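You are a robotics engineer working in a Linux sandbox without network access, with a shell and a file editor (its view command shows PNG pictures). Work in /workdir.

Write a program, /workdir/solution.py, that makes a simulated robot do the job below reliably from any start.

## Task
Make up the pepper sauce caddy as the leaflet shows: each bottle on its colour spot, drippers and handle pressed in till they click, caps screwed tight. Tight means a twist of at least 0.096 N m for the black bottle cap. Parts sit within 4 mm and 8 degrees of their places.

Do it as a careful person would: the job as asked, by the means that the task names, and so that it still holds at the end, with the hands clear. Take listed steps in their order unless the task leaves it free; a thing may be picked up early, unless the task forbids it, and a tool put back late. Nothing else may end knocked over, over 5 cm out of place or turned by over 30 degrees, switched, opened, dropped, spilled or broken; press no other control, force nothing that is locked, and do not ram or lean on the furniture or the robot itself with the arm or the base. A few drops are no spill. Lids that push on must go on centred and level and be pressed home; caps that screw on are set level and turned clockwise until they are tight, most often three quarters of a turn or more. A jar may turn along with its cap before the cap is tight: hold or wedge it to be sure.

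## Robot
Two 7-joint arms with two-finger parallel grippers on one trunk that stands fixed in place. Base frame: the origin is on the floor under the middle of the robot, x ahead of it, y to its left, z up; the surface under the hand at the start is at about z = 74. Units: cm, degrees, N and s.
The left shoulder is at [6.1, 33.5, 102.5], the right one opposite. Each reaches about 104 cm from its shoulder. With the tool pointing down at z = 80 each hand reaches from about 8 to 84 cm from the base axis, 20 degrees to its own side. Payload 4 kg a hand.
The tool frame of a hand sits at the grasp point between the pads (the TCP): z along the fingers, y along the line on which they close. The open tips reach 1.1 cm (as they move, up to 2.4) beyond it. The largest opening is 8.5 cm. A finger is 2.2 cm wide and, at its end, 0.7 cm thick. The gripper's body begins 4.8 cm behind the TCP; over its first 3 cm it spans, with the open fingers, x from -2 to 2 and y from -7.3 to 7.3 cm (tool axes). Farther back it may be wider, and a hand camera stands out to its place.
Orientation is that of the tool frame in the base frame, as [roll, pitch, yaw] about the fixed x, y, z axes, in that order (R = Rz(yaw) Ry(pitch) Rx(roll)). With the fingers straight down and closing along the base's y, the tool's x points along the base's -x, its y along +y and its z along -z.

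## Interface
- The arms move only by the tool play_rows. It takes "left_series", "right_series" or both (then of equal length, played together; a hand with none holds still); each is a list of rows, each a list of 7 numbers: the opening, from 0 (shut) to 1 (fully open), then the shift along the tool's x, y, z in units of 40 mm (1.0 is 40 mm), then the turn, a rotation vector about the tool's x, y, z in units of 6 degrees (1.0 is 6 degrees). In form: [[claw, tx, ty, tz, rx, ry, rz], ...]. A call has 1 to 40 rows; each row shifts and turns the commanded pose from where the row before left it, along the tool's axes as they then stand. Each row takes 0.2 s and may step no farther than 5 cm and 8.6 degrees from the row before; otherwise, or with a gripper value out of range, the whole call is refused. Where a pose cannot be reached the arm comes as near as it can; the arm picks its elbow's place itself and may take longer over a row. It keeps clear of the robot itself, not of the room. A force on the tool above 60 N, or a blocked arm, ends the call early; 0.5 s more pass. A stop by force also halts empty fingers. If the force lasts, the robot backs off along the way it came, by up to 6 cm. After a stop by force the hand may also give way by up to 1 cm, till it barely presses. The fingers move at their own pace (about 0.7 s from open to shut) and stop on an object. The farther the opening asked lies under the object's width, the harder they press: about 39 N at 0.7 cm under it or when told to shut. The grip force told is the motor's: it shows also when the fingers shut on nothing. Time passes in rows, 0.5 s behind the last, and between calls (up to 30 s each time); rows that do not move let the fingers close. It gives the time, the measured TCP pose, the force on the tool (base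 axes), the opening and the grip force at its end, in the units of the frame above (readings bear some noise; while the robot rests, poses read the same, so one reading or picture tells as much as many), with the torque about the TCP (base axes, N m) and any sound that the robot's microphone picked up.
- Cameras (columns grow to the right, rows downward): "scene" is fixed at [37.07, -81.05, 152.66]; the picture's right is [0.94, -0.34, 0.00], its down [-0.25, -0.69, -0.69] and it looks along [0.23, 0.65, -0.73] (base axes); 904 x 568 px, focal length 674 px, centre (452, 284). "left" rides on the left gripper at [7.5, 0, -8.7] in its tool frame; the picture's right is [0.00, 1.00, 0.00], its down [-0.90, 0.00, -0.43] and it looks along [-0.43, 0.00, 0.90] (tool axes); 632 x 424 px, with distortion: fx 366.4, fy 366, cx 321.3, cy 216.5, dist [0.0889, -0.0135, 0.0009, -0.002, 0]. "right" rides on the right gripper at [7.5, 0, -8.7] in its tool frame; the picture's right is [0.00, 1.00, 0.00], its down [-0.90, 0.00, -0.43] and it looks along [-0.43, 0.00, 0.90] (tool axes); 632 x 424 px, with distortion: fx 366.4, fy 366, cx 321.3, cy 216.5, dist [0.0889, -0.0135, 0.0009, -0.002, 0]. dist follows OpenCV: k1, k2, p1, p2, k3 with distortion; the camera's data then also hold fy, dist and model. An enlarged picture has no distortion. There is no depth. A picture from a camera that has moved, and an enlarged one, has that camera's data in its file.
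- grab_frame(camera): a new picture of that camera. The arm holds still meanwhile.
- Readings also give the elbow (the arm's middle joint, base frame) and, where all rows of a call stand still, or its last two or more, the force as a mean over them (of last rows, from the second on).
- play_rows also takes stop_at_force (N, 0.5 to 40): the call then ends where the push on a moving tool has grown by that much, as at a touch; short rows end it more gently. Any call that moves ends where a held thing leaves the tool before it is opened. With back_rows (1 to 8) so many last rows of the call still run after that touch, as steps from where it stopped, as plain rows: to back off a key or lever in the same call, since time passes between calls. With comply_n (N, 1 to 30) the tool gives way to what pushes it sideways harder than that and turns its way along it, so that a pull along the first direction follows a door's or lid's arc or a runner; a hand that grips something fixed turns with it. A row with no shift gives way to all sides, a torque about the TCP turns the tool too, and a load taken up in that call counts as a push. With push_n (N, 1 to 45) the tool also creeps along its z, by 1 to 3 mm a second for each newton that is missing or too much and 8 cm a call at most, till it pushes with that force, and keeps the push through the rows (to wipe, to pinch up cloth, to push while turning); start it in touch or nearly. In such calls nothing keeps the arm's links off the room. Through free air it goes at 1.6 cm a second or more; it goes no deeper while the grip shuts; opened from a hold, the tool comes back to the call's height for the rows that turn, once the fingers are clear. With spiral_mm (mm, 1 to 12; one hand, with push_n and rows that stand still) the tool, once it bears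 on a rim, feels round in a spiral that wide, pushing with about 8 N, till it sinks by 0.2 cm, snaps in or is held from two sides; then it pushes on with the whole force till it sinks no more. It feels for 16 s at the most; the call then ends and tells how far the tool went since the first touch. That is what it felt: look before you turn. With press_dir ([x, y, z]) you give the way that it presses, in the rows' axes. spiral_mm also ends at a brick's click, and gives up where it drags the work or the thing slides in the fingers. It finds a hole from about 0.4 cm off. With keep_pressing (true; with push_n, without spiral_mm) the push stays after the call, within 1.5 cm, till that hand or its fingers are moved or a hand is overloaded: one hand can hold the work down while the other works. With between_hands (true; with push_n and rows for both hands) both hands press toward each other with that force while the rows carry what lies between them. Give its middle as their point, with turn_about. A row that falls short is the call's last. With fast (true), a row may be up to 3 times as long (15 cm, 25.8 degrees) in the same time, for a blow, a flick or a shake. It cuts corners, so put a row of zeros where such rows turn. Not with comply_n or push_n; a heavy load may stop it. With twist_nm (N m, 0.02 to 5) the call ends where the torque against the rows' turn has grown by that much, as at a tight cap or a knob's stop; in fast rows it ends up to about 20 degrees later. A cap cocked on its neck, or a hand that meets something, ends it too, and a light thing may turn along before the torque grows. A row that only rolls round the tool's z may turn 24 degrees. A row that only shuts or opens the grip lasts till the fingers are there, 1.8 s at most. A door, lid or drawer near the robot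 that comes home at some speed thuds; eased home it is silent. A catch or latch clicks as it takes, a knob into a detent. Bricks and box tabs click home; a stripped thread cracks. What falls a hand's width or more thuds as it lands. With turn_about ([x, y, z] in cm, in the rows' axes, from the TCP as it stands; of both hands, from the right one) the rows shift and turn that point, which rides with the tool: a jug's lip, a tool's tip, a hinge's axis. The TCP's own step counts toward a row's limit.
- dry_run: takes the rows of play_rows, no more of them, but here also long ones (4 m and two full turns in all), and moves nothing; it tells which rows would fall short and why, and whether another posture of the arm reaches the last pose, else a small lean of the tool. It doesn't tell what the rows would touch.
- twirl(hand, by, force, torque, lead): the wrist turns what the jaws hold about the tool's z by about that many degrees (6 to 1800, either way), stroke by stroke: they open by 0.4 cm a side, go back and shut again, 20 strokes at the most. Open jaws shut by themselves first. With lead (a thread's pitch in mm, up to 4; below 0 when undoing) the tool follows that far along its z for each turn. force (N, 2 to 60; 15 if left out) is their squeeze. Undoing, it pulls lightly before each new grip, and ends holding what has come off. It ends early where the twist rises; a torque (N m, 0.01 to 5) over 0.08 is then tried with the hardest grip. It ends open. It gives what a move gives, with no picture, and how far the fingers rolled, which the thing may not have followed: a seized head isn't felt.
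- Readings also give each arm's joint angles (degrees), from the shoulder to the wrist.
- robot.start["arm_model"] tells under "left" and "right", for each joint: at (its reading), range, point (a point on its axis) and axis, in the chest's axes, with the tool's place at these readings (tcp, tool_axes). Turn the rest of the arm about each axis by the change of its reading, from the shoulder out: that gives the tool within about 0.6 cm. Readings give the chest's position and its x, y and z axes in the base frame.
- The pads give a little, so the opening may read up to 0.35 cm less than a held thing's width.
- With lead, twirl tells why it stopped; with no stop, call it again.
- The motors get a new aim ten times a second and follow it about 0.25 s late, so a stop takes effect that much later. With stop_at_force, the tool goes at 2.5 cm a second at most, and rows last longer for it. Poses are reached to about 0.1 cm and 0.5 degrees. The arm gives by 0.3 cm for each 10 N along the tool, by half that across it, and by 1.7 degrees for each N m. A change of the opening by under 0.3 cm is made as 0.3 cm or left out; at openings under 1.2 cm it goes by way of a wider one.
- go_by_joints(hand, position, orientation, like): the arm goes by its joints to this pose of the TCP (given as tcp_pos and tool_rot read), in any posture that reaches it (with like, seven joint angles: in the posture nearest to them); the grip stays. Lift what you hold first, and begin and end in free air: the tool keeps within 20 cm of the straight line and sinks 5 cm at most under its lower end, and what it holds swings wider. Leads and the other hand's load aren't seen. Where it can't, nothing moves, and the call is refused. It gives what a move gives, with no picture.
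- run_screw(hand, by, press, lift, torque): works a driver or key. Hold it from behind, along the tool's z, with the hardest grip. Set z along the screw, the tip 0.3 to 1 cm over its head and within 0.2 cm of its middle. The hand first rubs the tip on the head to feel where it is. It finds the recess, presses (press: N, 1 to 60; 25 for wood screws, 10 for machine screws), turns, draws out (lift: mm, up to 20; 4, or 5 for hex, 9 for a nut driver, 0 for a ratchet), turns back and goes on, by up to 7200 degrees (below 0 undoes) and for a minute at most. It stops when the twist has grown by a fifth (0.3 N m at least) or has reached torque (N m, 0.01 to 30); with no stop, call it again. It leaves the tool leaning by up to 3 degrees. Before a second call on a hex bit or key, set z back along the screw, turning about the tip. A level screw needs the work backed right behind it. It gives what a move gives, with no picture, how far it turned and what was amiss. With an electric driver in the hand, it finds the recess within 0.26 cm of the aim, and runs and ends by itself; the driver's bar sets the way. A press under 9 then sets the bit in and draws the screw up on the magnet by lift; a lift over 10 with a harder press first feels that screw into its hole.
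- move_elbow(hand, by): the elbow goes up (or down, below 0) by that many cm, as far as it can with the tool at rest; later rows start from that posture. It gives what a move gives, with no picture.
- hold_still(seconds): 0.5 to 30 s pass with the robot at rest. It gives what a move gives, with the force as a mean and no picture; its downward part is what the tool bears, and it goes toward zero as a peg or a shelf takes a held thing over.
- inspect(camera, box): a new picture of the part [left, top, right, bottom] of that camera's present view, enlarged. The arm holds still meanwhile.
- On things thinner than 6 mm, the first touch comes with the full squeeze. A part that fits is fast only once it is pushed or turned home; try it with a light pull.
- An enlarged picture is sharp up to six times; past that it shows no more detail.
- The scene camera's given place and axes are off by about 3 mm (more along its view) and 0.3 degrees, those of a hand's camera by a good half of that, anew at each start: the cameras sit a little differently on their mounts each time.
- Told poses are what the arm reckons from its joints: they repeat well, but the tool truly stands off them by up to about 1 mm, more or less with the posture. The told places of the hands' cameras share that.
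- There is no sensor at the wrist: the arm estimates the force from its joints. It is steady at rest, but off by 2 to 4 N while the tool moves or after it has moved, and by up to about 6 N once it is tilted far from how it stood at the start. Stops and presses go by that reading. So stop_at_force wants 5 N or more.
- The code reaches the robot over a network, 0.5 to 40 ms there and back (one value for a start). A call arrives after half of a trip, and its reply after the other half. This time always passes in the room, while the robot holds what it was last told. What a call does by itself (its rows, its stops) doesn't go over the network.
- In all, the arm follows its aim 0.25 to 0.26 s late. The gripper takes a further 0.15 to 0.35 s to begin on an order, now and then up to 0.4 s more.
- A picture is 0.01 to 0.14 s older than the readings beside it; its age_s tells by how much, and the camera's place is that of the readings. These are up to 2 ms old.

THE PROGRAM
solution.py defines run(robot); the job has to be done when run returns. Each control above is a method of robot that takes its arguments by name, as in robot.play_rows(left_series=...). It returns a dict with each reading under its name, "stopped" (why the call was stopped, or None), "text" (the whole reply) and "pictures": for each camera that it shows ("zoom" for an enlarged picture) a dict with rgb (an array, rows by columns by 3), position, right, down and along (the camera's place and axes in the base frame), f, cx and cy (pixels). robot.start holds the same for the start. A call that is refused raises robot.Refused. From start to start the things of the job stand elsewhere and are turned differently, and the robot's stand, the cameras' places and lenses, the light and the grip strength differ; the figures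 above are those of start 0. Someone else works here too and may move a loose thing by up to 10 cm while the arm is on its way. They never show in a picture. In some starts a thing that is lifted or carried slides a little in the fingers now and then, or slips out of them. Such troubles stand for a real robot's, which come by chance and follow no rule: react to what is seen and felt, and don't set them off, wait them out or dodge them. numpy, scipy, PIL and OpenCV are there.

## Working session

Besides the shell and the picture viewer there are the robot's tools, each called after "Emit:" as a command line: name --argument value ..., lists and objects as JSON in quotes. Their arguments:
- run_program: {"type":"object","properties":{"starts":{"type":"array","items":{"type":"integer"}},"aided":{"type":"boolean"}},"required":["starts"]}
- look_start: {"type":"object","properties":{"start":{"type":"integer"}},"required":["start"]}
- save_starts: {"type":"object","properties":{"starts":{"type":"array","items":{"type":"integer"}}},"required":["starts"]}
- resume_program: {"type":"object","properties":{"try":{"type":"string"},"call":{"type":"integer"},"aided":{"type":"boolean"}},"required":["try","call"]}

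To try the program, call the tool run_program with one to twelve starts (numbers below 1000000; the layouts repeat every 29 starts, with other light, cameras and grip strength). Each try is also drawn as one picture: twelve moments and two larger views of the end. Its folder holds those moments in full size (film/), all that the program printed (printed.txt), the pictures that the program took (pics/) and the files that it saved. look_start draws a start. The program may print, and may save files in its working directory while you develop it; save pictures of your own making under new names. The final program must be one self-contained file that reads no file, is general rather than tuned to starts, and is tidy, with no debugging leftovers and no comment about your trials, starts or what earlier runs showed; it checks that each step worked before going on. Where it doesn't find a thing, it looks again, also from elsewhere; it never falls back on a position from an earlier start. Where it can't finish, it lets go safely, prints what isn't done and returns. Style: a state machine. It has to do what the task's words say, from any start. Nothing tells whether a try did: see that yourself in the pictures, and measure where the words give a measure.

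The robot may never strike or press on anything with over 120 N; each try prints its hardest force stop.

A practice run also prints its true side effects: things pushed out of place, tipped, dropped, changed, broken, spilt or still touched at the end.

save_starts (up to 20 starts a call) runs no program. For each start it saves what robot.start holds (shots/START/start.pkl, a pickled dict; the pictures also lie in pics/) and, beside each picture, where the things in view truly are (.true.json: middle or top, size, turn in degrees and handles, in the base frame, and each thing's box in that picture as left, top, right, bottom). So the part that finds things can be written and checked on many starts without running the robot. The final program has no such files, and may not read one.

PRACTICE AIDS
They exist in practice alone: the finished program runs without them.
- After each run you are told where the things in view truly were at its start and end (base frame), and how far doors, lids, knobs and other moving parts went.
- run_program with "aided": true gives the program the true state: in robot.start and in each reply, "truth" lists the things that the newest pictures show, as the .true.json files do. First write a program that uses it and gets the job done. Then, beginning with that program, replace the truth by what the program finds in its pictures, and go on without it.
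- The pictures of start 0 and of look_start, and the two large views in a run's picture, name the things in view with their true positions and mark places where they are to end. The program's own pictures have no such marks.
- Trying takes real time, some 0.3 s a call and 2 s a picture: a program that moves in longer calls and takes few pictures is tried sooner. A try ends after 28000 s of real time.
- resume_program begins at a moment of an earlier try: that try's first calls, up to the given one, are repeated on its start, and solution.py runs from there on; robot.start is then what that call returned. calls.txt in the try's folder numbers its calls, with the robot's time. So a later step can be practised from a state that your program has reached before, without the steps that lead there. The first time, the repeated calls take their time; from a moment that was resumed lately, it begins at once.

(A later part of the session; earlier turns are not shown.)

```bash
cd /workdir && cat src/c_shapes.py src/d_arm.py
```

```text
# ----------------------------------------------------------------------------
# The kit's parts (each with its origin in the middle of its foot) and the hand
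# ----------------------------------------------------------------------------

FLOOR, RIM = 0.8, 5.2                       # heights in the caddy
CELL = 2.7                                  # a colour spot lies this far from both dividers
SOCKET, SOCKET_TOP = 7.4, 3.4
PLATE_HEIGHT = 4.4
RACK_FLOOR, RACK_PITCH = 0.4, 4.5
COLLAR, MOUTH = 9.5, 11.2                   # heights on a bottle
PLUG, FLANGE_TOP, NOZZLE_TOP = 0.8, 1.6, 2.0
CAP_HEIGHT = 3.2
BAR = 15.0                                  # height of the handle's bar over its feet
LEAFLET_SLOPE = np.array([0.577, 0, 1])


def caddy_shape():
    shape = Shape(0.4)
    inner, groove = 4.955, 0.465
    for signs in mirrored(1, 1):
        m = np.array([*signs, 1])
        shape.line(*m * [(6.0, 0, RIM), (6.0, groove, RIM), (inner, groove, RIM), (inner, inner, RIM),
                         (groove, inner, RIM), (groove, 5.45, RIM), (0, 5.45, RIM)])
        shape.line(*m * [(0, 5.95, RIM), (6.4, 5.95, RIM), (6.4, 0, RIM)])
        shape.line(*m * [(6.4, 5.95, FLOOR), (8.6, 5.95, FLOOR), (8.6, 1.6, FLOOR)])
        shape.line(*m * [(6.4, 1.6, SOCKET_TOP), (8.6, 1.6, SOCKET_TOP), (8.6, 0, SOCKET_TOP)])
        shape.line(*m * [(inner, groove, RIM), (inner, groove, FLOOR), (inner, inner, FLOOR),
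                         (groove, inner, FLOOR), (groove, inner, RIM)])
        for on_floor, on_wall in ((1.617, 1.27), (1.17, 0.87)):
            shape.ring(m * (CELL, CELL, FLOOR + 0.02), on_floor)
            shape.ring(m * (CELL, 5.98, 3.05), on_wall, X, Z)
        shape.box(m * (inner, groove, 0), m * (6.4, 5.95, RIM))
        shape.box(m * (groove, inner, 0), m * (6.4, 5.95, RIM))
    for side in (-1, 1):
        shape.box((side * 6.0, -5.95, 0), (side * 6.4, 5.95, RIM))
        shape.box((-6.4, side * 5.45, 0), (6.4, side * 5.95, RIM))
        shape.box((side * 6.4, -1.6, 0), (side * 8.6, 1.6, SOCKET_TOP))
        shape.ring((side * SOCKET, 0, SOCKET_TOP), 0.567)
    shape.box((-8.6, -5.95, 0), (8.6, 5.95, FLOOR))
    return shape


def divider_shape(half, slot_on_top):
    shape = Shape(0.2)
    thick, top, slot = 0.405, PLATE_HEIGHT, 0.465
    for signs in mirrored(1, 1):
        m = np.array([*signs, 1])
        inner = 0.6 if slot_on_top else 0.0
        shape.line(*m * [(inner, thick, top), (half, thick, top), (half, thick, 0), (0.6, thick, 0)])
    for side in (-1, 1):
        across = [(half, top), (half, 0)] + [(0.6, top)] * slot_on_top
        for x, z in across:
            shape.line((side * x, -thick, z), (side * x, thick, z))
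            shape.line((side * x, -0.7 * thick, z), (side * x, 0.7 * thick, z))
        shape.box((side * slot, -thick, 0), (side * half, thick, top))
    low = 0 if slot_on_top else top / 2
    shape.box((-half, -thick, low), (half, thick, low + top / 2))
    return shape


def rack_shape():
    shape = Shape(0.5)
    shape.block((-9.5, -6, 0), (9.5, 6, RACK_FLOOR))
    shape.block((-9.5, 3, 0), (9.5, 6, 2.4))
    for side in (-1, 1):
        shape.ring((side * SOCKET, RACK_PITCH, 2.4), 0.6)
        for middle in (-RACK_PITCH, 0):
            shape.block((-7, middle + side * 0.5, 0), (7, middle + side * 1.1, 1.6))
    return shape


def strip_shape():
    shape = Shape(0.5)
    shape.block((-9, -2, 0), (9, 2, 1.2))
    return shape


def leaflet_shape():
    """A sheet that leans back from its lower edge."""
    shape = Shape(1.0)
    top = LEAFLET_SLOPE * 25.7
    shape.line(top - 21 * Y, -21 * Y, 21 * Y, top + 21 * Y)
    for height in np.arange(0, top[2], 1.5):
        shape.box(LEAFLET_SLOPE * height - 21 * Y, (top[0] + 8, 21, height + 1.5))
    return shape


def handle_shape():
    shape = Shape(0.35)
    for side in (-1, 1):
        x = side * SOCKET
        shape.rod((x, 0, 0.2), (x, 0, BAR - 0.9), 0.49)
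        shape.ring((side * 8.1, 0, BAR), 0.9, Y, Z)
        shape.box((x - 0.34, -0.34, 0), (x + 0.34, 0.34, BAR))
    shape.rod((-8.1, 0, BAR), (8.1, 0, BAR), 0.9)
    shape.box((-8.1, -0.63, BAR - 0.63), (8.1, 0.63, BAR + 0.63))
    return shape


def bottle_shape():
    shape = Shape(0.2)
    for quarter in range(4):
        side = turn(z=90 * quarter)
        shape.line(*apply(side, [(2.115, -1.52, 2.95), (2.115, 1.52, 2.95), (2.115, 1.52, 5.85),
                                 (2.115, -1.52, 5.85), (2.115, -1.52, 2.95)]))
        shape.rod(*apply(side, [(1.62, 1.62, 0.8), (1.62, 1.62, 7.0)]), 0.46)
    for radius in (0.7, 1.1):
        shape.ring((0, 0, MOUTH), radius)
        shape.rod((0, 0, COLLAR + 0.1), (0, 0, MOUTH), radius)
    shape.ring((0, 0, COLLAR), 1.346)
    shape.box((-2.1, -1.6, 0), (2.1, 1.6, 7.3))
    shape.box((-1.6, -2.1, 0), (1.6, 2.1, 7.3))
    shape.drum(1.7, 0, 8.3)
    shape.glass = [(1.35, 8.3, COLLAR), (1.1, COLLAR, MOUTH)]
    return shape


def dripper_shape():
    shape = Shape(0.12)
    for height, radius in ((PLUG, 1.058), (FLANGE_TOP, 1.058), (FLANGE_TOP, 0.5), (NOZZLE_TOP, 0.305),
                           (NOZZLE_TOP, 0.127), (0.12, 0.645)):
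        shape.ring((0, 0, height), radius)
    shape.rod((0, 0, PLUG), (0, 0, FLANGE_TOP), 1.058)
    shape.drum(1.058, PLUG, FLANGE_TOP)
    shape.drum(0.645, 0.12, PLUG)
    shape.drum(0.3, 0, NOZZLE_TOP)
    return shape


def cap_shape():
    shape = Shape(0.15)
    for height, radius in ((0, 1.49), (CAP_HEIGHT - 0.11, 1.467), (CAP_HEIGHT, 1.371)):
        shape.ring((0, 0, height), radius)
    shape.rod((0, 0, 0), (0, 0, 2.8), 1.497)
    shape.drum(1.46, 0, CAP_HEIGHT - 0.12)
    return shape


def finger_tip(width):
    """How far the fingertips reach beyond the TCP at this opening."""
    return np.sqrt(5.75 ** 2 - (width / 2 - 0.55) ** 2) - 3.3


def fingers_shape(width):
    """The fingers as the hand's camera sees them, in the tool's frame."""
    shape = Shape(0.15)
    pad, tip = width / 2 + 0.02, finger_tip(width)
    for side in (-1, 1):
        m = np.array([1, side, 1])
        for back in (0.155, 0.67):
            shape.line(*m * [(1.1, pad + back, tip - 3.74), (1.1, pad + back, tip - 0.3)])
        shape.line(*m * [(1.1, pad + 0.155, tip - 3.74), (1.1, pad + 0.67, tip - 3.74)])
        shape.line(*m * [(0.87, pad + 0.1, tip), (0.87, pad + 0.65, tip)])
        shape.line(*m * [(-1.08, pad, tip - 0.6), (-1.08, pad, tip - 3.2)])
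        shape.line(*m * [(0.7, pad, tip), (-0.7, pad, tip)])
    return shape


def fingers_cover(width):
    """What the fingers hide from the hand's camera."""
    shape = Shape(1.0)
    pad, tip = width / 2, finger_tip(width)
    for side in (-1, 1):
        m = np.array([1, side, 1])
        shape.box(m * (-1.1, pad, tip - 3.8), m * (1.1, pad + 0.7, tip))
        shape.box(m * (-0.8, pad + 0.6, tip - 4.0), m * (0.8, pad + 1.5, tip - 0.8))
        shape.box(m * (-2.0, pad + 0.15, -8.0), m * (2.0, 7.5, tip - 3.6))
    return shape


@functools.lru_cache(None)
def hand_balls(width):
    """The hand as balls (x, y, z, radius) in the tool's frame."""
    pad, tip = width / 2, finger_tip(width)
    swing = np.arctan2(4.4, 3.7) - np.arccos((pad - 0.55) / 5.75)
    knuckle = np.array([3.06 + 3.17 * np.cos(swing + 0.12), -8.35 - 3.17 * np.sin(swing + 0.12)])
    links = [((pad + 0.38, tip - 0.38), (pad + 0.38, tip - 3.4), 0.72, 0.4),
             ((pad + 0.9, tip - 1.5), (pad + 2.2, tip - 4.8), 0.4, 0.6),
             ((pad + 2.57, tip - 5.1), knuckle, 0.7, 0.65),
             ((pad + 0.77, tip - 4.45), (1.32, -7.75), 1.35, 0.6),
             (knuckle, (3.06, -8.35), 0.9, 0.7)]
    balls = [(side_x * x, side_y * y, z, radius) for a, b, x, radius in links
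             for y, z in np.linspace(a, b, 4) for side_x, side_y in mirrored(1, 1)]
    balls += [(0, y, -8.4, 2.2) for y in (-2, 0, 2)] + [(0, 0, z, 3.9) for z in range(-12, -33, -4)]
    balls += [(8.2, 0, -10.2, 3.0), (5, 0, -11.5, 1.5), (-4.5, 0, -11.5, 2.9)]
    balls += [(6, y, -17, 2.2) for y in (-3, 0, 3)]
    return np.array(balls)


# ----------------------------------------------------------------------------
# One arm with its gripper and camera
# ----------------------------------------------------------------------------

TABLE = 74.0
FULL_OPENING = 8.5
DOWN = turn(y=180)


class Trouble(Exception):
    """A step did not work."""


def upright(yaw, pitch=0.0, roll=0.0):
    """The turn of a tool that points down; pitch swings the fingers toward the camera's side."""
    return turn(z=yaw) @ turn(x=roll, y=pitch) @ DOWN


def split(pose):
    """A tool's turn as its lean (a level rotation vector) and its yaw."""
    axis = np.cross(Z, -pose[:3, 2])
    tilt = unit(axis) * np.degrees(np.arctan2(norm(axis), -pose[2, 2]))
    return tilt, heading(turn(*-tilt) @ pose @ DOWN)


def line(start, end, step=4.0, spin=None):
    """The poses after start on the straight way to end, in steps of at most step cm."""
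    (tilt_a, yaw_a), (tilt_b, yaw_b) = split(start), split(end)
    yaw = wrap(yaw_b - yaw_a)
    if spin is not None:
        yaw = spin + wrap(yaw - spin)
    way, tilt = end[:3, 3] - start[:3, 3], tilt_b - tilt_a
    count = int(np.ceil(max(norm(way) / step, np.hypot(yaw, norm(tilt)) / min(7.8, 4 * step), 1)))
    return [shift(*start[:3, 3] + share * way) @ turn(*tilt_a + share * tilt) @ upright(yaw_a + share * yaw)
            for share in np.arange(1, count + 1) / count]


def through(poses, step):
    return [pose for a, b in zip(poses, poses[1:]) for pose in line(a, b, step)]


class Arm:
    def __init__(self, robot, side):
        self.robot, self.side = robot, side
        model = robot.start["arm_model"][side]
        chest = frame(robot.start["chest position"], np.array(robot.start["chest axes"]).T)
        joints = apply(chest, model["point"] + [model["tcp"]])
        self.shoulder = joints[1]
        self.upper, self.fore, self.hand = norm(np.diff(joints[[1, 3, 5, 7]], axis=0))
        self.reach = self.upper + self.fore - 1.3
        self.roll_sense = np.sign(np.dot(model["axis"][6], model["tool_axes"][2]))
        self.outward = np.sign(self.shoulder[1])
        self.read(robot.start)
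        self.aim, self.opening = self.pose, min(self.width, FULL_OPENING)
        self.lens = View(robot.start["pictures"][side])
        self.camera, self.mount = inverse(self.pose) @ self.lens.told, np.eye(4)
        self.held = None

    def read(self, reply):
        self.pose = frame(reply[self.side + "_tcp_pos"],
                          Rotation.from_euler("xyz", reply[self.side + "_tool_rot"], degrees=True).as_matrix())
        self.width = reply[self.side + "_gripper_width"]
        self.force = np.array(reply[self.side + "_ft_force"])
        self.joints = reply[self.side + "_joint angles"]
        self.stopped, self.text = reply["stopped"], reply["text"]

    def call(self, control, **arguments):
        try:
            reply = getattr(self.robot, control)(**arguments)
        except self.robot.Refused as refusal:
            raise Trouble(f"{control} was refused: {refusal}") from refusal
        if self.side + "_tcp_pos" in reply:
            self.read(reply)
        return reply

    # Reach

    def wrist(self, pose):
        return pose[:3, 3] - self.hand * pose[:3, 2]

    def posture(self, pose):
        """With the elbow up: the stretch (cm), the upper arm's rise, the forearm's heading,
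        the wrist's bend, and its twist (zero with the camera away from the elbow)."""
        way = self.wrist(pose) - self.shoulder
        stretch, ahead = norm(way), unit(way)
        along = min(self.upper, (self.upper ** 2 - self.fore ** 2 + stretch ** 2) / (2 * stretch))
        upper = along * ahead + np.sqrt(self.upper ** 2 - along ** 2) * unit(Z - ahead[2] * ahead)
        fore = unit(way - upper) @ pose[:3, :3]
        return (stretch, *np.degrees([np.arctan2(upper[2], upper[:2] @ unit(way[:2])), np.arctan2(way[1], way[0]),
                                      np.arccos(fore[2]), np.arctan2(fore[1], fore[0])]))

    def strain(self, pose):
        """How awkward a pose is: zero if easy, infinite if out of reach."""
        stretch, rise, _, bend, twist = self.posture(pose)
        if not (33 < stretch < self.reach and rise < 84 and 20 < bend < 110 and abs(twist) < 145):
            return np.inf
        beyond = [(stretch - self.reach + 4) / 3, (rise - 72) / 10, (40 - bend) / 15, (bend - 98) / 10,
                  (abs(twist) - 100) / 35]
        return float((np.maximum(beyond, 0) ** 2).sum())

    def within_reach(self, pose):
        """The pose, drawn toward the shoulder as far as the arm needs."""
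        for _ in range(40):
            stretch, _, _, bend, _ = self.posture(pose)
            if stretch < self.reach + 0.2 and bend < 111:
                break
            pose = shift(*0.5 * unit((self.shoulder - self.wrist(pose))[:2])) @ pose
        return pose

    def spin_to(self, pose):
        """About how far the tool has to yaw to get there without passing the wrist's stop."""
        _, _, bearing, _, _ = self.posture(self.pose)
        _, _, new_bearing, _, new_twist = self.posture(pose)
        return new_twist + self.roll_sense * self.joints[6] + wrap(new_bearing - bearing)

    # Moves

    def miss(self):
        """How far the tool stands from where it was sent (cm, degrees)."""
        off = inverse(self.aim) @ self.pose
        return float(norm(off[:3, 3])), float(norm(rotation_vector(off)))

    def follow(self, path, **options):
        """Plays the poses as rows. Tells whether the call ran to its end."""
        steps = [inverse(a) @ b for a, b in zip([self.aim] + path, path)]
        rows = [[float(v) for v in (self.opening / FULL_OPENING, *s[:3, 3] / 4, *rotation_vector(s) / 6)]
                for s in steps]
        self.aim = path[-1]
        for first in range(0, len(rows), 40):
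            self.call("play_rows", **{self.side + "_series": rows[first:first + 40]}, **options)
            if self.stopped:
                self.aim = self.pose
                return False
        if "push_n" in options:
            self.aim = self.pose
        return True

    def go(self, path, **options):
        """Follows a path through free air to its end."""
        if not self.follow(path, **options):
            raise Trouble(f"the {self.side} arm was stopped: {self.stopped}")
        for second_try in (False, True):
            distance, angle = self.miss()
            if distance < 0.25 and angle < 1.2:
                return
            self.aim = self.pose
            if second_try or distance > 3 or angle > 10 or not self.follow(line(self.aim, path[-1], 1.0)):
                raise Trouble(f"the {self.side} arm fell short by {distance:.1f} cm and {angle:.0f} degrees")

    def move(self, pose, step=3.0, **options):
        self.go(line(self.aim, pose, step), **options)

    def unwind(self, pose):
        """Goes to a pose by the joints, into the posture with the upper arm ahead and the elbow up."""
        angles = Rotation.from_matrix(pose[:3, :3]).as_euler("xyz", degrees=True)
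        self.call("go_by_joints", hand=self.side, position=pose[:3, 3].tolist(), orientation=angles.tolist(),
                  like=[0, 25, 0, 80, 0, 80, float(-self.roll_sense * self.posture(pose)[4])])
        self.aim = self.pose

    def settle(self, pose, point, tolerance=0.04):
        """Corrects the aim until a point that rides with the tool is level with its place at this pose."""
        self.move(pose, 1.0)
        for _ in range(4):
            off = apply(pose, point) - apply(self.pose, point)
            if norm(off[:2]) < tolerance:
                return
            self.follow([shift(*0.8 * off[:2]) @ self.aim])

    def set_opening(self, width):
        self.opening = float(np.clip(width, 0, FULL_OPENING))
        self.follow([self.aim])

    def heard(self, sound):
        return sound in self.text.lower()

    # Pictures

    def covered(self, view):
        """Marks what this hand and its load hide in a view."""
        view.blockers.append((fingers_cover(self.width), self.pose, 0.15))
        if self.held:
            view.blockers.append((self.held.kind.shape, self.held.pose, 0.1))
        return view

    def look(self, points=None):
        """A picture from the hand; given points, it is enlarged round them."""
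        if points is None:
            picture = self.call("grab_frame", camera=self.side)["pictures"][self.side]
        else:
            self.lens.pose, size = self.pose @ self.camera @ self.mount, self.lens.size
            pixels = np.clip(self.lens.project(points), 0, size)
            half = np.clip(((np.ptp(pixels, axis=0) + 16) / size).max(), 1 / 6, 1) * size / 2
            middle = np.clip((pixels.min(0) + pixels.max(0)) / 2, half, size - half)
            box = [int(v) for v in (*middle - half, *middle + half)]
            picture = self.call("inspect", camera=self.side, box=box)["pictures"]["zoom"]
        return self.covered(View(picture, self.mount))

    def calibrate(self):
        """Finds how the camera truly sits on its mount from the fingers in its first picture."""
        view = View(self.robot.start["pictures"][self.side])
        numbers, support, _ = fit_edges([view], fingers_shape(self.width),
                                        lambda n: view.told @ inverse(self.camera @ nudge(n)), [0.17] * 6, 0.02)
        if support > 0.5:
            self.mount = nudge(numbers)
        return self.covered(View(self.robot.start["pictures"][self.side], self.mount))
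```

```bash
cd /workdir && cat src/e_kinds.py src/f_find.py
```

```text
# ----------------------------------------------------------------------------
# Kinds of things: how each is told in a picture and where it may be gripped
# ----------------------------------------------------------------------------

class Kind:
    """marks: groups of (look, points at one height); period: the turn after which it looks the same;
    grips: poses of the fingertips; width: what the fingers close on."""

    def __init__(self, name, shape, marks=(), period=180, width=0.0, grips=()):
        self.name, self.shape, self.marks, self.period = name, shape, marks, period
        self.width, self.grips = width, [g @ shift(z=-finger_tip(width)) for g in grips]
        self.outline = np.vstack(shape.clouds())
        self.radius = norm(self.outline[:, :2]).max()
        self.least_score = 0.2


def border(half_x, half_y, height):
    xs, ys = np.linspace(-half_x, half_x, 9), np.linspace(-half_y, half_y, 7)
    return np.vstack([lattice(xs, ys[[0, -1]], [height]), lattice(xs[[0, -1]], ys, [height])])


def round_grips(height, rise, pitches):
    """Grips from all sides; leaning fingers stay higher by rise times the lean's tangent."""
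    return [shift(z=height + rise * np.tan(np.radians(abs(pitch)))) @ upright(yaw, pitch)
            for yaw in range(0, 360, 15) for pitch in pitches]


def bottle_kind(colour):
    marks = [("solid", border(1.6, 1.6, 1.5)), ("solid", border(1.6, 1.6, 6.0)), ("clear", border(2.9, 2.9, 6.0)),
             (colour, circle(0.8, 7.0))]
    return Kind(colour + " bottle", bottle_shape(), marks, 90, 2.2,
                round_grips(COLLAR + 0.2, 0.8, (0, -12, 12, -24, 24, -33, 33)))


COLOURS = ("brown", "green", "yellow", "red")
BOTTLES = {colour: bottle_kind(colour) for colour in COLOURS}
LEAFLET = Kind("leaflet", leaflet_shape(),
               [("white", lattice([0.577 * z], np.linspace(-20, 20, 21), [z])) for z in (1.0, 5.0)]
               + [("clear", lattice([-1.0], np.linspace(-20, 20, 21), [0])),
                  ("clear", lattice([1.7], [-23.5, -22.3, 22.3, 23.5], [3.0]))], 360)
STRIP = Kind("wooden strip", strip_shape(), [("pine", border(8.3, 1.4, 1.2)), ("clear", border(9.9, 2.9, 1.2))])
RACK = Kind("rack", rack_shape(),
            [("solid", border(8.8, 5.3, 0.4)), ("clear", border(10.4, 6.9, 0.4)), ("pine", border(8.5, 1, 2.4) + 4.5 * Y),
             ("solid", lattice(range(-7, 8), [RACK_PITCH], [RACK_FLOOR + BAR]))], 360)
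CADDY = Kind("caddy", caddy_shape(),
             [("cedar", border(5.7, 5.45, RIM)), ("solid", border(8.0, 5.3, 0.4)), ("clear", border(9.5, 6.9, 0.4))],
             180, 1.0, [shift(0, y, RIM - 2.6) @ upright(yaw, pitch)
                        for y in (-5.45, 5.45) for yaw in (0, 180) for pitch in (0, -15, 15)])
LONG = Kind("long divider", divider_shape(5.9, True), (), 180, 0.8,
            [shift(z=2.7) @ upright(yaw, pitch) for yaw in (0, 180) for pitch in (0, -10, 10, -20, 20)])
SHORT = Kind("short divider", divider_shape(5.34, False), (), 180, 0.8,
             [shift(x, 0, 2.7) @ upright(yaw, pitch)
              for x in (-2.0, 2.0) for yaw in (0, 180) for pitch in (0, -10, 10, -20, 20)])
HANDLE = Kind("handle", handle_shape(), (), 180, 1.8,
              [shift(z=BAR) @ upright(yaw, pitch, roll) @ shift(z=1.3)
               for yaw in (0, 180) for pitch in (0, -12, 12) for roll in (-20, 20, -28, 28)])
DRIPPER = Kind("dripper", dripper_shape(), [("white", circle(0.6, 1.4)), ("clear", circle(1.8, 1.2))], 0, 2.1,
               round_grips(PLUG + 0.2, 0.4, (0, -10, 10, -20, 20)))
CAP = Kind("cap", cap_shape(), [("black", circle(0.9, 2.9)), ("solid", circle(0.9, 0.4)), ("clear", circle(2.2, 2.0))],
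           0, 3.0, round_grips(1.4, 0, (0, -10, 10, -20, 20)))


class Thing:
    """A thing on the table, in a hand, or on another thing that it then moves with."""

    def __init__(self, kind, pose, carrier=None):
        self.kind, self.carrier, self.local = kind, carrier, pose

    @property
    def pose(self):
        return self.carrier.pose @ self.local if self.carrier else self.local

    def put(self, pose, carrier):
        self.carrier, self.local = carrier, inverse(carrier.pose) @ pose if carrier else pose


# ----------------------------------------------------------------------------
# Finding things in wide pictures of the table
# ----------------------------------------------------------------------------

# Colours as measured against the table's: log red / green, log blue / green, and the spread of each.
TINTS = {"grey": (0.39, 0.02, 0.12, 0.1), "cedar": (0.79, -0.32, 0.12, 0.14), "pine": (0.63, -0.36, 0.1, 0.14),
         "red": (1.45, -0.08, 0.36, 0.2), "brown": (0.68, -0.1, 0.2, 0.14), "yellow": (0.58, -1.4, 0.16, 0.55),
         "green": (-0.03, -0.75, 0.18, 0.32)}


class Survey:
    """Searches several views for a kind's marks; what has been found is left out of later searches."""

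    STEP = 0.4
    XS, YS = np.arange(24, 100, STEP), np.arange(-64, 64, STEP)

    def __init__(self, views):
        self.views, self.cache = views, {}
        self.looks = [self.looks_of(view) for view in views]
        self.unexplained = [np.ones(view.rgb.shape[:2], np.uint8) for view in views]
        for view, mask in zip(views, self.unexplained):
            for shape, pose, _ in view.blockers:
                self.blank(view, mask, shape, pose)

    @staticmethod
    def looks_of(view):
        """For each look, how well each pixel matches it."""
        top = lattice(np.arange(30, 85, 1.5), np.arange(-55, 55, 1.5), [TABLE])
        table = np.median(view.sample(view.project(top[view.sees(top)])[None])[0], 0)
        ratio = np.log((cv2.GaussianBlur(view.rgb, (0, 0), 0.8) + 4) / (table + 4))
        red, blue, light = ratio[..., 0] - ratio[..., 1], ratio[..., 2] - ratio[..., 1], ratio.mean(2)
        looks = {name: np.exp(-0.5 * (((red - a) / da) ** 2 + ((blue - b) / db) ** 2) ** 2 / 3)
                 for name, (a, b, da, db) in TINTS.items()}
        looks["solid"] = np.clip(np.maximum((np.hypot(red, blue) - 0.1) / 0.15, (-0.7 - light) / 0.3), 0, 1)
        looks["white"] = looks["grey"] * np.clip((light + 0.05) / 0.25, 0, 1)
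        looks["black"] = np.maximum(looks["grey"] * np.clip(-light / 0.3, 0, 1), np.clip((-0.9 - light) / 0.3, 0, 1))
        return looks

    @staticmethod
    def blank(view, mask, shape, pose):
        for cloud in shape.clouds(5):
            hull = cv2.convexHull(np.rint(view.project(apply(pose, cloud))).astype(np.int32))
            cv2.fillConvexPoly(mask, hull, 0)
            cv2.polylines(mask, [hull], True, 0, 5)

    def explain(self, thing):
        for view, mask in zip(self.views, self.unexplained):
            self.blank(view, mask, thing.kind.shape, thing.pose)
            view.blockers.append((thing.kind.shape, thing.pose, 0.1))

    def evidence(self, look, height):
        """A map of how well the views agree on that look at that height over the table."""
        if height not in self.cache:
            points = np.stack(np.broadcast_arrays(self.XS[:, None], self.YS, TABLE + height), -1)
            self.cache[height] = [view.project(points).astype(np.float32) for view in self.views]
        name = "solid" if look == "clear" else look
        values, seen = (np.array([cv2.remap(image, pixels, None, cv2.INTER_LINEAR)
                                  for image, pixels in zip(images, self.cache[height])])
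                        for images in ([looks[name] for looks in self.looks], self.unexplained))
        if name != "solid":
            return (values * seen).sum(0) / (seen.sum(0) + 0.3)
        hull = np.where(seen.any(0), np.where(seen, values, 1).min(0), 0.3)
        return 1 - hull if look == "clear" else hull

    def places(self, kind, count):
        """The best few places for a kind by its marks, as (score, pose)."""
        maps = [self.evidence(look, points[0, 2]).astype(np.float32) for look, points in kind.marks]
        yaws = np.arange(0, kind.period or 1, 4.0 if kind.radius > 5 else 10.0)
        best, best_yaw = np.zeros((2, len(self.XS), len(self.YS)))
        for yaw in yaws:
            score = 1.0
            for evidence, (look, points) in zip(maps, kind.marks):
                cells = np.rint(apply(turn(z=yaw), points)[:, :2] / self.STEP).astype(int)
                half = np.abs(cells).max()
                kernel = np.zeros((2 * half + 1,) * 2, np.float32)
                np.add.at(kernel, tuple((cells + half).T), 1 / len(cells))
                share = cv2.filter2D(evidence, -1, kernel, borderType=cv2.BORDER_REPLICATE)
                score = score * (share ** 2 if look == "clear" else share)
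            best, best_yaw = np.maximum(best, score), np.where(score > best, yaw, best_yaw)
        smooth, found = cv2.GaussianBlur(best, (0, 0), 0.8), []
        for _ in range(count):
            i, j = np.unravel_index(smooth.argmax(), smooth.shape)
            found.append((float(best[i, j]), shift(self.XS[i], self.YS[j], TABLE) @ turn(z=best_yaw[i, j])))
            cv2.circle(smooth, (int(j), int(i)), int(min(kind.radius + 0.8, 4) / self.STEP), 0, -1)
        return found

    def refine(self, kind, pose):
        """Fits a kind's edges near a pose on the table; gives the support and the pose."""
        def pose_of(n):
            return pose @ shift(n[0], n[1]) @ turn(z=n[2])
        spread = [0.3, 0.3, min(8.0, 25 / kind.radius) if kind.period else 1e-3]
        numbers, support, _ = fit_edges(self.views, kind.shape, pose_of, spread, 0.06)
        return support, pose_of(numbers)

    def find(self, kind):
        """The pose of the likeliest thing of this kind that is not yet explained, if there is one."""
        places = self.places(kind, 3)
        turns = (0, -25, 25) if kind.period == 90 else (0, 180) if kind is RACK else (0,)
        fits = [(score, *self.refine(kind, pose @ turn(z=by))) for score, pose in places for by in turns
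                if score >= max(kind.least_score, 0.6 * places[0][0])]
        _, support, pose = max(fits, key=lambda fit: fit[0] * fit[1], default=(0, 0, None))
        return pose if support > 0.3 else None

    def spots(self, caddy):
        """Where each colour's spot lies in the caddy."""
        cells = [np.array([x, y, FLOOR]) for x, y in mirrored(CELL, CELL)]
        match = np.zeros((len(cells), len(COLOURS)))
        for (i, cell), (j, colour) in itertools.product(enumerate(cells), enumerate(COLOURS)):
            points = apply(caddy.pose, cell + circle(0.5, 0.15))
            values = [view.sample(view.project(points)[None], looks[colour])[0][view.sees(points)]
                      for view, looks in zip(self.views, self.looks)]
            match[i, j] = np.concatenate(values + [[0]]).mean()
        order = max(itertools.permutations(range(len(cells))), key=lambda o: match[o, range(len(o))].sum())
        if np.sort(match[order, range(len(order))])[1] < 0.3:
            raise Trouble("the colour spots are not plain to see")
        return {colour: cells[i] for colour, i in zip(COLOURS, order)}
```

```bash
cd /workdir && cat src/g_plan.py src/h_job.py
```

```text
# ----------------------------------------------------------------------------
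# Grips and ways that keep clear of the things on the table
# ----------------------------------------------------------------------------

STANDOFF = 6.0          # the hand looks at a thing from this far behind its grip
SPARE = 2.0             # the fingers open this much wider than a thing to take it
LET_GO = 1.4            # and this much to leave it


def clearance(points, radii, things):
    """The smallest gap between some balls and the things."""
    gap = 9.0
    for thing in things:
        local = apply(inverse(thing.pose), points)
        near = norm(local[:, :2]) - radii < thing.kind.radius + 3
        if near.any():
            gap = min(gap, (thing.kind.shape.distance(local[near]) - radii[near]).min())
    return float(gap)


def hand_clearance(pose, width, things):
    balls = hand_balls(round(width, 1))
    points = apply(pose, balls[:, :3])
    return min(clearance(points, balls[:, 3], things), (points[:, 2] - balls[:, 3]).min() - TABLE)


def part_clearance(kind, pose, things):
    return clearance(apply(pose, kind.outline), np.zeros(len(kind.outline)), things)


def crowding(gap):
    return np.inf if gap < 0.12 else (max(0.0, 1.5 - gap) / 0.7) ** 2


def route(arm, goal, things):
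    """The lowest clear way to a pose: up, across and down."""
    def gap(pose):
        room = hand_clearance(pose, max(arm.width, arm.opening), things)
        if arm.held:
            load = pose @ arm.held.local
            room = min(room, part_clearance(arm.held.kind, load, things),
                       apply(load, arm.held.kind.outline)[:, 2].min() - TABLE)
        return room

    def clear(path, needed):
        return all(gap(pose) >= needed for pose in path)

    start, step = arm.aim, 3.0 if arm.held else 4.0
    spin, at_start, at_goal = arm.spin_to(goal), gap(start), gap(goal)
    if apart(start, goal) < 1.5 and abs(spin) < 10 and clear(line(start, goal, 1.0), min(at_start, at_goal, 1) - 0.3):
        return line(start, goal, step)
    for height in np.arange(max(start[2, 3], goal[2, 3]), TABLE + 42, 1.5):
        up, over = (arm.within_reach(shift(z=height - pose[2, 3]) @ pose) for pose in (start, goal))
        if (clear(line(up, over, 2.0, spin), 2.2) and clear(line(start, up, 1.5), min(at_start, 1) - 0.3)
                and clear(line(over, goal, 1.5), min(at_goal, 1) - 0.3)):
            return line(start, up, step) + [up] + line(up, over, step, spin) + [over] + line(over, goal, step)
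    raise Trouble(f"no clear way for the {arm.side} hand")


class Grasp:
    """A way to take a thing: the tool's poses from the look to the grip, and from there until it is free."""

    def __init__(self, arm, thing, grip):
        self.arm, self.thing, self.grip = arm, thing, grip

    def ways(self):
        thing = self.thing
        if thing.kind is SHORT and thing.carrier:
            return self.under_the_handle()
        at = thing.pose @ self.grip
        return [at @ shift(z=-STANDOFF), at], [shift(z=3.0) @ at]

    def under_the_handle(self):
        """The short divider stands so near the handle that the hand has to lean away from that."""
        rack = self.thing.carrier.pose
        plate = inverse(rack) @ self.thing.pose
        plate = shift(plate[0, 3], 0, RACK_FLOOR) @ turn(z=180 * round(heading(plate) / 180))

        def leaning(angle, about, lift=0.0):
            return rack @ shift(z=about + lift) @ turn(x=angle) @ shift(z=-about) @ plate @ self.grip

        return ([leaning(20, 3.2) @ shift(z=-STANDOFF), leaning(20, 3.2), leaning(7.5, 1.0)],
                [leaning(10, 1.0, 0.5), leaning(16, 1.0, 1.0), leaning(22, 1.0, 1.8), leaning(22, 1.0, 4.0)])

    def strain(self):
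        way_in, way_out = self.ways()
        slant = lean(self.grip) / (8 if self.thing.kind is CAP else 15)
        return max(self.arm.strain(pose) for pose in way_in + way_out) + slant ** 2

    def crowding(self, things):
        thing, (way_in, way_out) = self.thing, self.ways()
        others = [other for other in things if other is not thing]
        poses = [pose for a, b in zip(way_in, way_in[1:]) for pose in line(a, b, 2.0)] + way_in[:1]
        gap = min([hand_clearance(pose, thing.kind.width + SPARE, others) for pose in poses]
                  + [hand_clearance(pose, thing.kind.width, others) for pose in way_in[-1:] + way_out])
        eye, sight = (way_in[0] @ self.arm.camera)[:3, 3], apply(thing.pose, thing.kind.outline)
        hidden = np.any([other.kind.shape.hides(apply(inverse(other.pose), sight), apply(inverse(other.pose), eye))
                         for other in others if other is not thing.carrier and apart(other.pose, thing.pose) < 20]
                        + [np.zeros(len(sight), bool)], 0)
        return crowding(gap) + 6 * hidden.mean()


def cheapest(options, first_cost, further_cost):
    """The option with the least sum of two costs, and that sum; the dearer cost is reckoned only where needed."""
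    best, least = None, np.inf
    for cost, option in sorted(((first_cost(o), o) for o in options), key=lambda pair: pair[0]):
        if cost >= least:
            break
        cost += further_cost(option)
        if cost < least:
            best, least = option, cost
    return best, least


def viewpoint(arm, target, yaw, pitch, distance):
    """The tool's pose from which its camera looks at a point from that far."""
    pose = upright(yaw, pitch)
    camera = pose @ arm.camera
    return shift(*np.array(target) - distance * camera[:3, 2] - camera[:3, 3]) @ pose


# ----------------------------------------------------------------------------
# The job as a state machine
# ----------------------------------------------------------------------------

# Views of the table for the left hand (mirrored for the right): x, y, the tool's yaw and pitch, distance.
SIDE_VIEWS = ((58, 30, 40, 0, 48), (72, 30, 180, 36, 46), (52, 40, -70, 0, 42))
MIDDLE_VIEWS = ((76, -4, 150, 40, 46), (60, 2, 20, 0, 48))
PARKED = SIDE_VIEWS[-1]
EASY_REACH = 63.0       # level distance from a shoulder to the caddy up to which the hand can stand upright


class Step:
    """One part to be put into its seat on a base; entry is the height over the seat at which they meet."""

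    def __init__(self, name, kind, base, seat, entry, gap, push=0.0):
        self.name, self.kind, self.base, self.seat = name, kind, base, seat
        self.entry, self.gap, self.push = entry, gap, push
        self.part, self.troubles = None, 0

    def seats(self):
        return [self.seat @ turn(z=yaw) for yaw in range(0, 360, self.kind.period or 15)]


class Job:
    def __init__(self, robot):
        self.arms = [Arm(robot, side) for side in ("right", "left")]
        self.arm = self.arms[-1]
        self.things, self.steps = [], []
        self.grasp = self.seat = self.base_pose = None
        self.misses = 0

    def run(self):
        state = self.survey
        while state:
            try:
                state = state()
            except Trouble as trouble:
                state = self.recover(trouble)

    # Helpers

    @property
    def step(self):
        return self.steps[0]

    def all_of(self, kind):
        return [thing for thing in self.things if thing.kind is kind]

    def obstacles(self, *but):
        return [thing for thing in self.things if not isinstance(thing.carrier, Arm) and thing not in but]

    def travel(self, arm, goal):
        arm.go(route(arm, goal, self.obstacles()))

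    def take_post(self, arm, post):
        x, y, yaw, pitch, distance = post
        pose = viewpoint(arm, (x, arm.outward * y, TABLE), arm.outward * yaw, pitch, distance)
        if arm.joints[1] < 0:
            arm.unwind(pose)
        self.travel(arm, pose)

    def use(self, arm):
        if arm is not self.arm:
            self.take_post(self.arm, PARKED)
            self.arm = arm

    def sight(self, thing, spread, points=None):
        """Looks closely at a thing and corrects its pose; spread is the doubt in its own frame."""
        arm, pose = self.arm, thing.pose
        if points is None:
            points = thing.kind.outline
        view = arm.look(np.vstack([apply(pose, points) + 2.5 * spread[0] * side for side in (X, -X, Y, -Y)]))
        view.blockers += [(other.kind.shape, other.pose, 0.05) for other in self.obstacles(thing)
                          if apart(other.pose, pose) < 25]
        numbers, support, _ = fit_edges([view], thing.kind.shape, lambda n: pose @ nudge(n), spread)
        return support, pose @ nudge(numbers)

    def sight_load(self):
        """Looks how the held part sits in the fingers."""
        arm, part = self.arm, self.arm.held
        local, pads = part.local, shift(z=finger_tip(arm.width) - 0.7)
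        view = arm.look(np.vstack([apply(part.pose, part.kind.outline) + 0.6 * side for side in (X, -X, Y, -Y)]))
        view.blockers = view.blockers[:1] + [(other.kind.shape, other.pose, 0.05) for other in self.obstacles()
                                             if apart(other.pose, part.pose) < 15]

        def local_of(n):
            return pads @ nudge([*n[:5], 0]) @ inverse(pads) @ local @ turn(z=n[5])

        roll, twist = 1.5 if part.kind is HANDLE else 0.15, 2.0 if part.kind.period == 90 else 0.1
        fits = [fit_edges([view], part.kind.shape, lambda n: arm.pose @ local_of(n),
                          [0.12 * wide, 0.015, 0.1 * wide, roll, 1.2 * wide, twist]) for wide in (1, 4)]
        numbers, support, _ = fits[fits[1][1] > fits[0][1] + 0.05]
        return support, local_of(numbers)

    # States

    def survey(self):
        views = [arm.calibrate() for arm in self.arms]
        for arm, posts in zip(self.arms, (SIDE_VIEWS, MIDDLE_VIEWS[::-1] + SIDE_VIEWS[1::-1] + SIDE_VIEWS[2:])):
            for post in posts:
                self.take_post(arm, post)
                views.append(arm.look())
        survey = Survey(views)
        for kind in [LEAFLET, CADDY, RACK, STRIP, *list(BOTTLES.values())[::-1]] + [CAP] * 4 + [DRIPPER] * 4:
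            pose = survey.find(kind)
            if pose is None:
                raise Trouble(f"no {kind.name} in sight")
            found = [Thing(kind, pose)]
            if kind is RACK:
                found += [Thing(part, shift(0, y, RACK_FLOOR), found[0])
                          for part, y in ((LONG, -RACK_PITCH), (SHORT, 0), (HANDLE, RACK_PITCH))]
            for thing in found:
                survey.explain(thing)
            self.things += found
        caddy, = self.all_of(CADDY)
        spots, floor = survey.spots(caddy), shift(z=FLOOR)
        bottles = [self.all_of(BOTTLES[colour])[0] for colour in COLOURS]
        self.steps = [Step("long divider", LONG, caddy, floor, RIM - FLOOR, 2.0),
                      Step("short divider", SHORT, caddy, floor @ turn(z=90), RIM - FLOOR, 2.0)]
        self.steps += [Step(colour + " bottle", BOTTLES[colour], caddy, shift(*spots[colour]), RIM - FLOOR, 2.0)
                       for colour in COLOURS]
        self.steps += [Step("dripper of the " + bottle.kind.name, DRIPPER, bottle, shift(z=MOUTH - PLUG), PLUG, 3.0, 30)
                       for bottle in bottles]
        self.steps += [Step("cap of the " + bottle.kind.name, CAP, bottle, shift(z=COLLAR + 0.3), 2.2, 4.5)
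                       for bottle in bottles]
        self.steps.append(Step("handle", HANDLE, caddy, floor, SOCKET_TOP - FLOOR, 1.2, 35))
        if max(norm(caddy.pose[:2, 3] - arm.shoulder[:2]) for arm in self.arms) > EASY_REACH:
            self.steps.insert(0, Step("caddy", CADDY, None, None, 0.0, 1.5))
        return self.plan

    def free_places(self, caddy):
        """Free places for the caddy that both hands reach with ease, the best first."""
        others = self.obstacles(caddy)

        def cost(pose):
            far = max(norm(pose[:2, 3] - arm.shoulder[:2]) for arm in self.arms)
            gap = part_clearance(CADDY, pose, others) if far < EASY_REACH - 1 else 0
            if gap < 1.2:
                return np.inf
            return (max(0, far - 56) / 5) ** 2 + (max(0, 3 - gap) / 1.2) ** 2 + apart(pose, caddy.pose) / 20

        poses = [shift(x, y, TABLE) @ turn(z=heading(caddy.pose) + yaw)
                 for x in range(36, 60, 2) for y in range(-16, 17, 2) for yaw in range(-90, 90, 30)]
        ranked = sorted(((cost(pose), pose) for pose in poses), key=lambda pair: pair[0])
        return [pose for value, pose in ranked[:8] if value < ranked[0][0] + 0.5]

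    def hover_height(self, seat):
        """How high over its seat the part is clear of all things, whichever way it is a little off."""
        step, others = self.step, self.obstacles(*self.all_of(self.step.kind) * (self.step.kind is CADDY))
        height = step.entry + step.gap
        while height < 16 and part_clearance(step.kind, shift(z=height) @ seat, others) < 1.4:
            height += 0.5
        return height

    def plan(self):
        """Chooses the part, the hand, the grip, and the way round that the part goes in."""
        if not self.steps:
            return self.finish
        step = self.step
        parts = [t for t in self.all_of(step.kind) if t.carrier is None or t.carrier.kind is RACK]
        seats = [step.base.pose @ seat for seat in step.seats()] if step.base else self.free_places(parts[0])
        if not seats:
            raise Trouble("no free place for the caddy")
        hover = shift(z=self.hover_height(seats[0]))
        choice = {}

        def first_cost(grasp):
            arm = grasp.arm
            return (grasp.strain() + (1.0 if arm is not self.arm else abs(arm.spin_to(grasp.ways()[0][0])) / 500)
                    + apart(grasp.thing.pose, seats[0]) / 30)

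        def further_cost(grasp):
            arm, grip, cost = grasp.arm, grasp.grip, grasp.crowding(self.obstacles())
            if cost == np.inf:
                return cost
            others, twist = self.obstacles(grasp.thing, step.base), arm.posture(grasp.thing.pose @ grip)[4]
            choice[grasp], more = cheapest(
                seats, lambda seat: (max(arm.strain(seat @ grip), arm.strain(hover @ seat @ grip))
                                     + abs(arm.posture(seat @ grip)[4] - twist) / 500),
                lambda seat: crowding(min(hand_clearance(pose @ grip, step.kind.width + LET_GO, others)
                                          for pose in (seat, hover @ seat))) / 2)
            return cost + more

        self.grasp, _ = cheapest([Grasp(arm, part, grip) for arm in self.arms for part in parts
                                  for grip in step.kind.grips], first_cost, further_cost)
        if not self.grasp:
            raise Trouble(f"no clear grip on the {step.kind.name}")
        step.part, seat = self.grasp.thing, choice[self.grasp]
        self.seat = inverse(step.base.pose) @ seat if step.base else seat
        return self.approach

    def approach(self):
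        """Brings the hand over the part and looks where it is now."""
        part = self.step.part
        self.use(self.grasp.arm)
        self.arm.opening = part.kind.width + SPARE
        self.travel(self.arm, self.grasp.ways()[0][0])
        slant = 1.5 if part.carrier else 0.01
        support, pose = self.sight(part, [0.3, 0.3, 0.06, slant, 0.01, min(8.0, 12 / part.kind.radius)
                                          if part.kind.period else 0.01])
        if support < 0.35:
            raise Trouble(f"the {part.kind.name} is not where it was")
        part.put(pose, part.carrier)
        return self.take

    def take(self):
        arm, part = self.arm, self.step.part
        way_in, way_out = self.grasp.ways()
        arm.move(way_in[0], 1.5)
        arm.go(through(way_in, 0.5), stop_at_force=12)
        arm.set_opening(part.kind.width - 0.8)
        if abs(arm.width - part.kind.width) > 0.35:
            raise Trouble(f"the fingers closed to {arm.width:.1f} cm on the {part.kind.name}")
        part.carrier, part.local, arm.held = arm, inverse(self.grasp.grip), part
        arm.go(through(way_in[-1:] + way_out, 0.6))
        return self.carry

    def seat_pose(self):
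        return self.step.base.pose @ self.seat if self.step.base else self.seat

    def tool_over_seat(self, height):
        return shift(z=height) @ self.seat_pose() @ inverse(self.step.part.local)

    def carry(self):
        self.misses = 0
        self.travel(self.arm, self.tool_over_seat(self.hover_height(self.seat_pose())))
        return self.aim

    def aim(self):
        """Looks at the held part and at its seat, and again from nearer where the first look was from afar."""
        arm, step = self.arm, self.step
        support, step.part.local = self.sight_load()
        if step.base:
            target = step.base
            if step.kind is CAP:
                target, = [thing for thing in self.all_of(DRIPPER) if thing.carrier is step.base]
            points = circle(1.6, MOUTH).tolist() + circle(1.6, COLLAR).tolist() if step.kind is DRIPPER else None
            support, pose = self.sight(target, [0.15, 0.15, 0.06, 0.01, 0.01, 1.0], points)
            if support < 0.35:
                raise Trouble(f"the {target.kind.name} is not where it was")
            step.base.put(pose if target is step.base else pose @ inverse(target.local), step.base.carrier)
        near = step.entry + step.gap
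        height = step.part.pose[2, 3] - self.seat_pose()[2, 3]
        if height > near + 2:
            arm.go(through([arm.aim, self.tool_over_seat(height), self.tool_over_seat(near)], 1.5))
            return self.aim
        return self.insert

    def insert(self):
        """Lowers the part into its seat; where it bears on the rim, lifts it and tries a little aside."""
        arm, step = self.arm, self.step
        aside = 0.07 * np.array([(0, 0), (0, 0), (0, 1), (0, -1), (1, 0), (-1, 0), (1, 1), (-1, -1)][self.misses])
        offset = shift(*self.seat_pose()[:2, :2] @ aside)
        arm.settle(offset @ self.tool_over_seat(step.entry + 0.3), step.part.local[:3, 3])
        start = arm.aim
        depths = np.concatenate([np.arange(0.1, 0.85, 0.1), np.arange(1.2, step.entry - 0.2, 0.4),
                                 np.arange(max(0.9, step.entry), step.entry + 0.65, 0.1)])
        arm.follow([shift(z=-depth) @ start for depth in depths], stop_at_force=8)
        left = step.part.pose[2, 3] - self.seat_pose()[2, 3]
        if step.base and left > step.entry - 0.25:
            self.misses += 1
            if self.misses == 8:
                raise Trouble(f"the {step.kind.name} does not go in")
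            arm.move(self.tool_over_seat(step.entry + step.gap), 1.0)
            return self.aim
        return self.press if step.push else self.screw if step.kind is CAP else self.release

    def press(self):
        arm, step = self.arm, self.step
        left = step.part.pose[2, 3] - self.seat_pose()[2, 3]
        arm.follow(line(arm.aim, shift(z=-left - 0.035 * step.push) @ arm.aim, 0.12), stop_at_force=step.push)
        arm.aim = arm.pose
        return self.release

    def screw(self):
        arm = self.arm
        if lean(arm.pose) > 2:
            centre = self.step.part.pose
            arm.set_opening(CAP.width + LET_GO)
            arm.move(shift(*centre[:3, 3] + 1.4 * Z) @ upright(split(arm.pose)[1]) @ shift(z=-finger_tip(CAP.width)), 1)
        arm.call("twirl", hand=arm.side, by=900, force=20, torque=0.15, lead=3)
        arm.aim, arm.opening = arm.pose, arm.width
        return self.release

    def release(self):
        arm, step = self.arm, self.step
        step.part.put(self.seat_pose(), step.base)
        arm.held = None
        arm.set_opening(step.kind.width + LET_GO)
        arm.move(arm.aim @ shift(z=-STANDOFF), 1.5)
        return self.check

    def check(self):
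        step = self.step
        support, pose = self.sight(step.part, [0.12, 0.12, 0.15, 0.5, 0.5, 1.0])
        step.part.put(pose if step.kind in (CAP, CADDY) else step.part.pose, step.base)
        self.steps.pop(0)
        return self.plan

    def finish(self):
        self.take_post(self.arm, PARKED)

    def recover(self, trouble):
        print("Not done:", trouble)


def run(robot):
    Job(robot).run()
```

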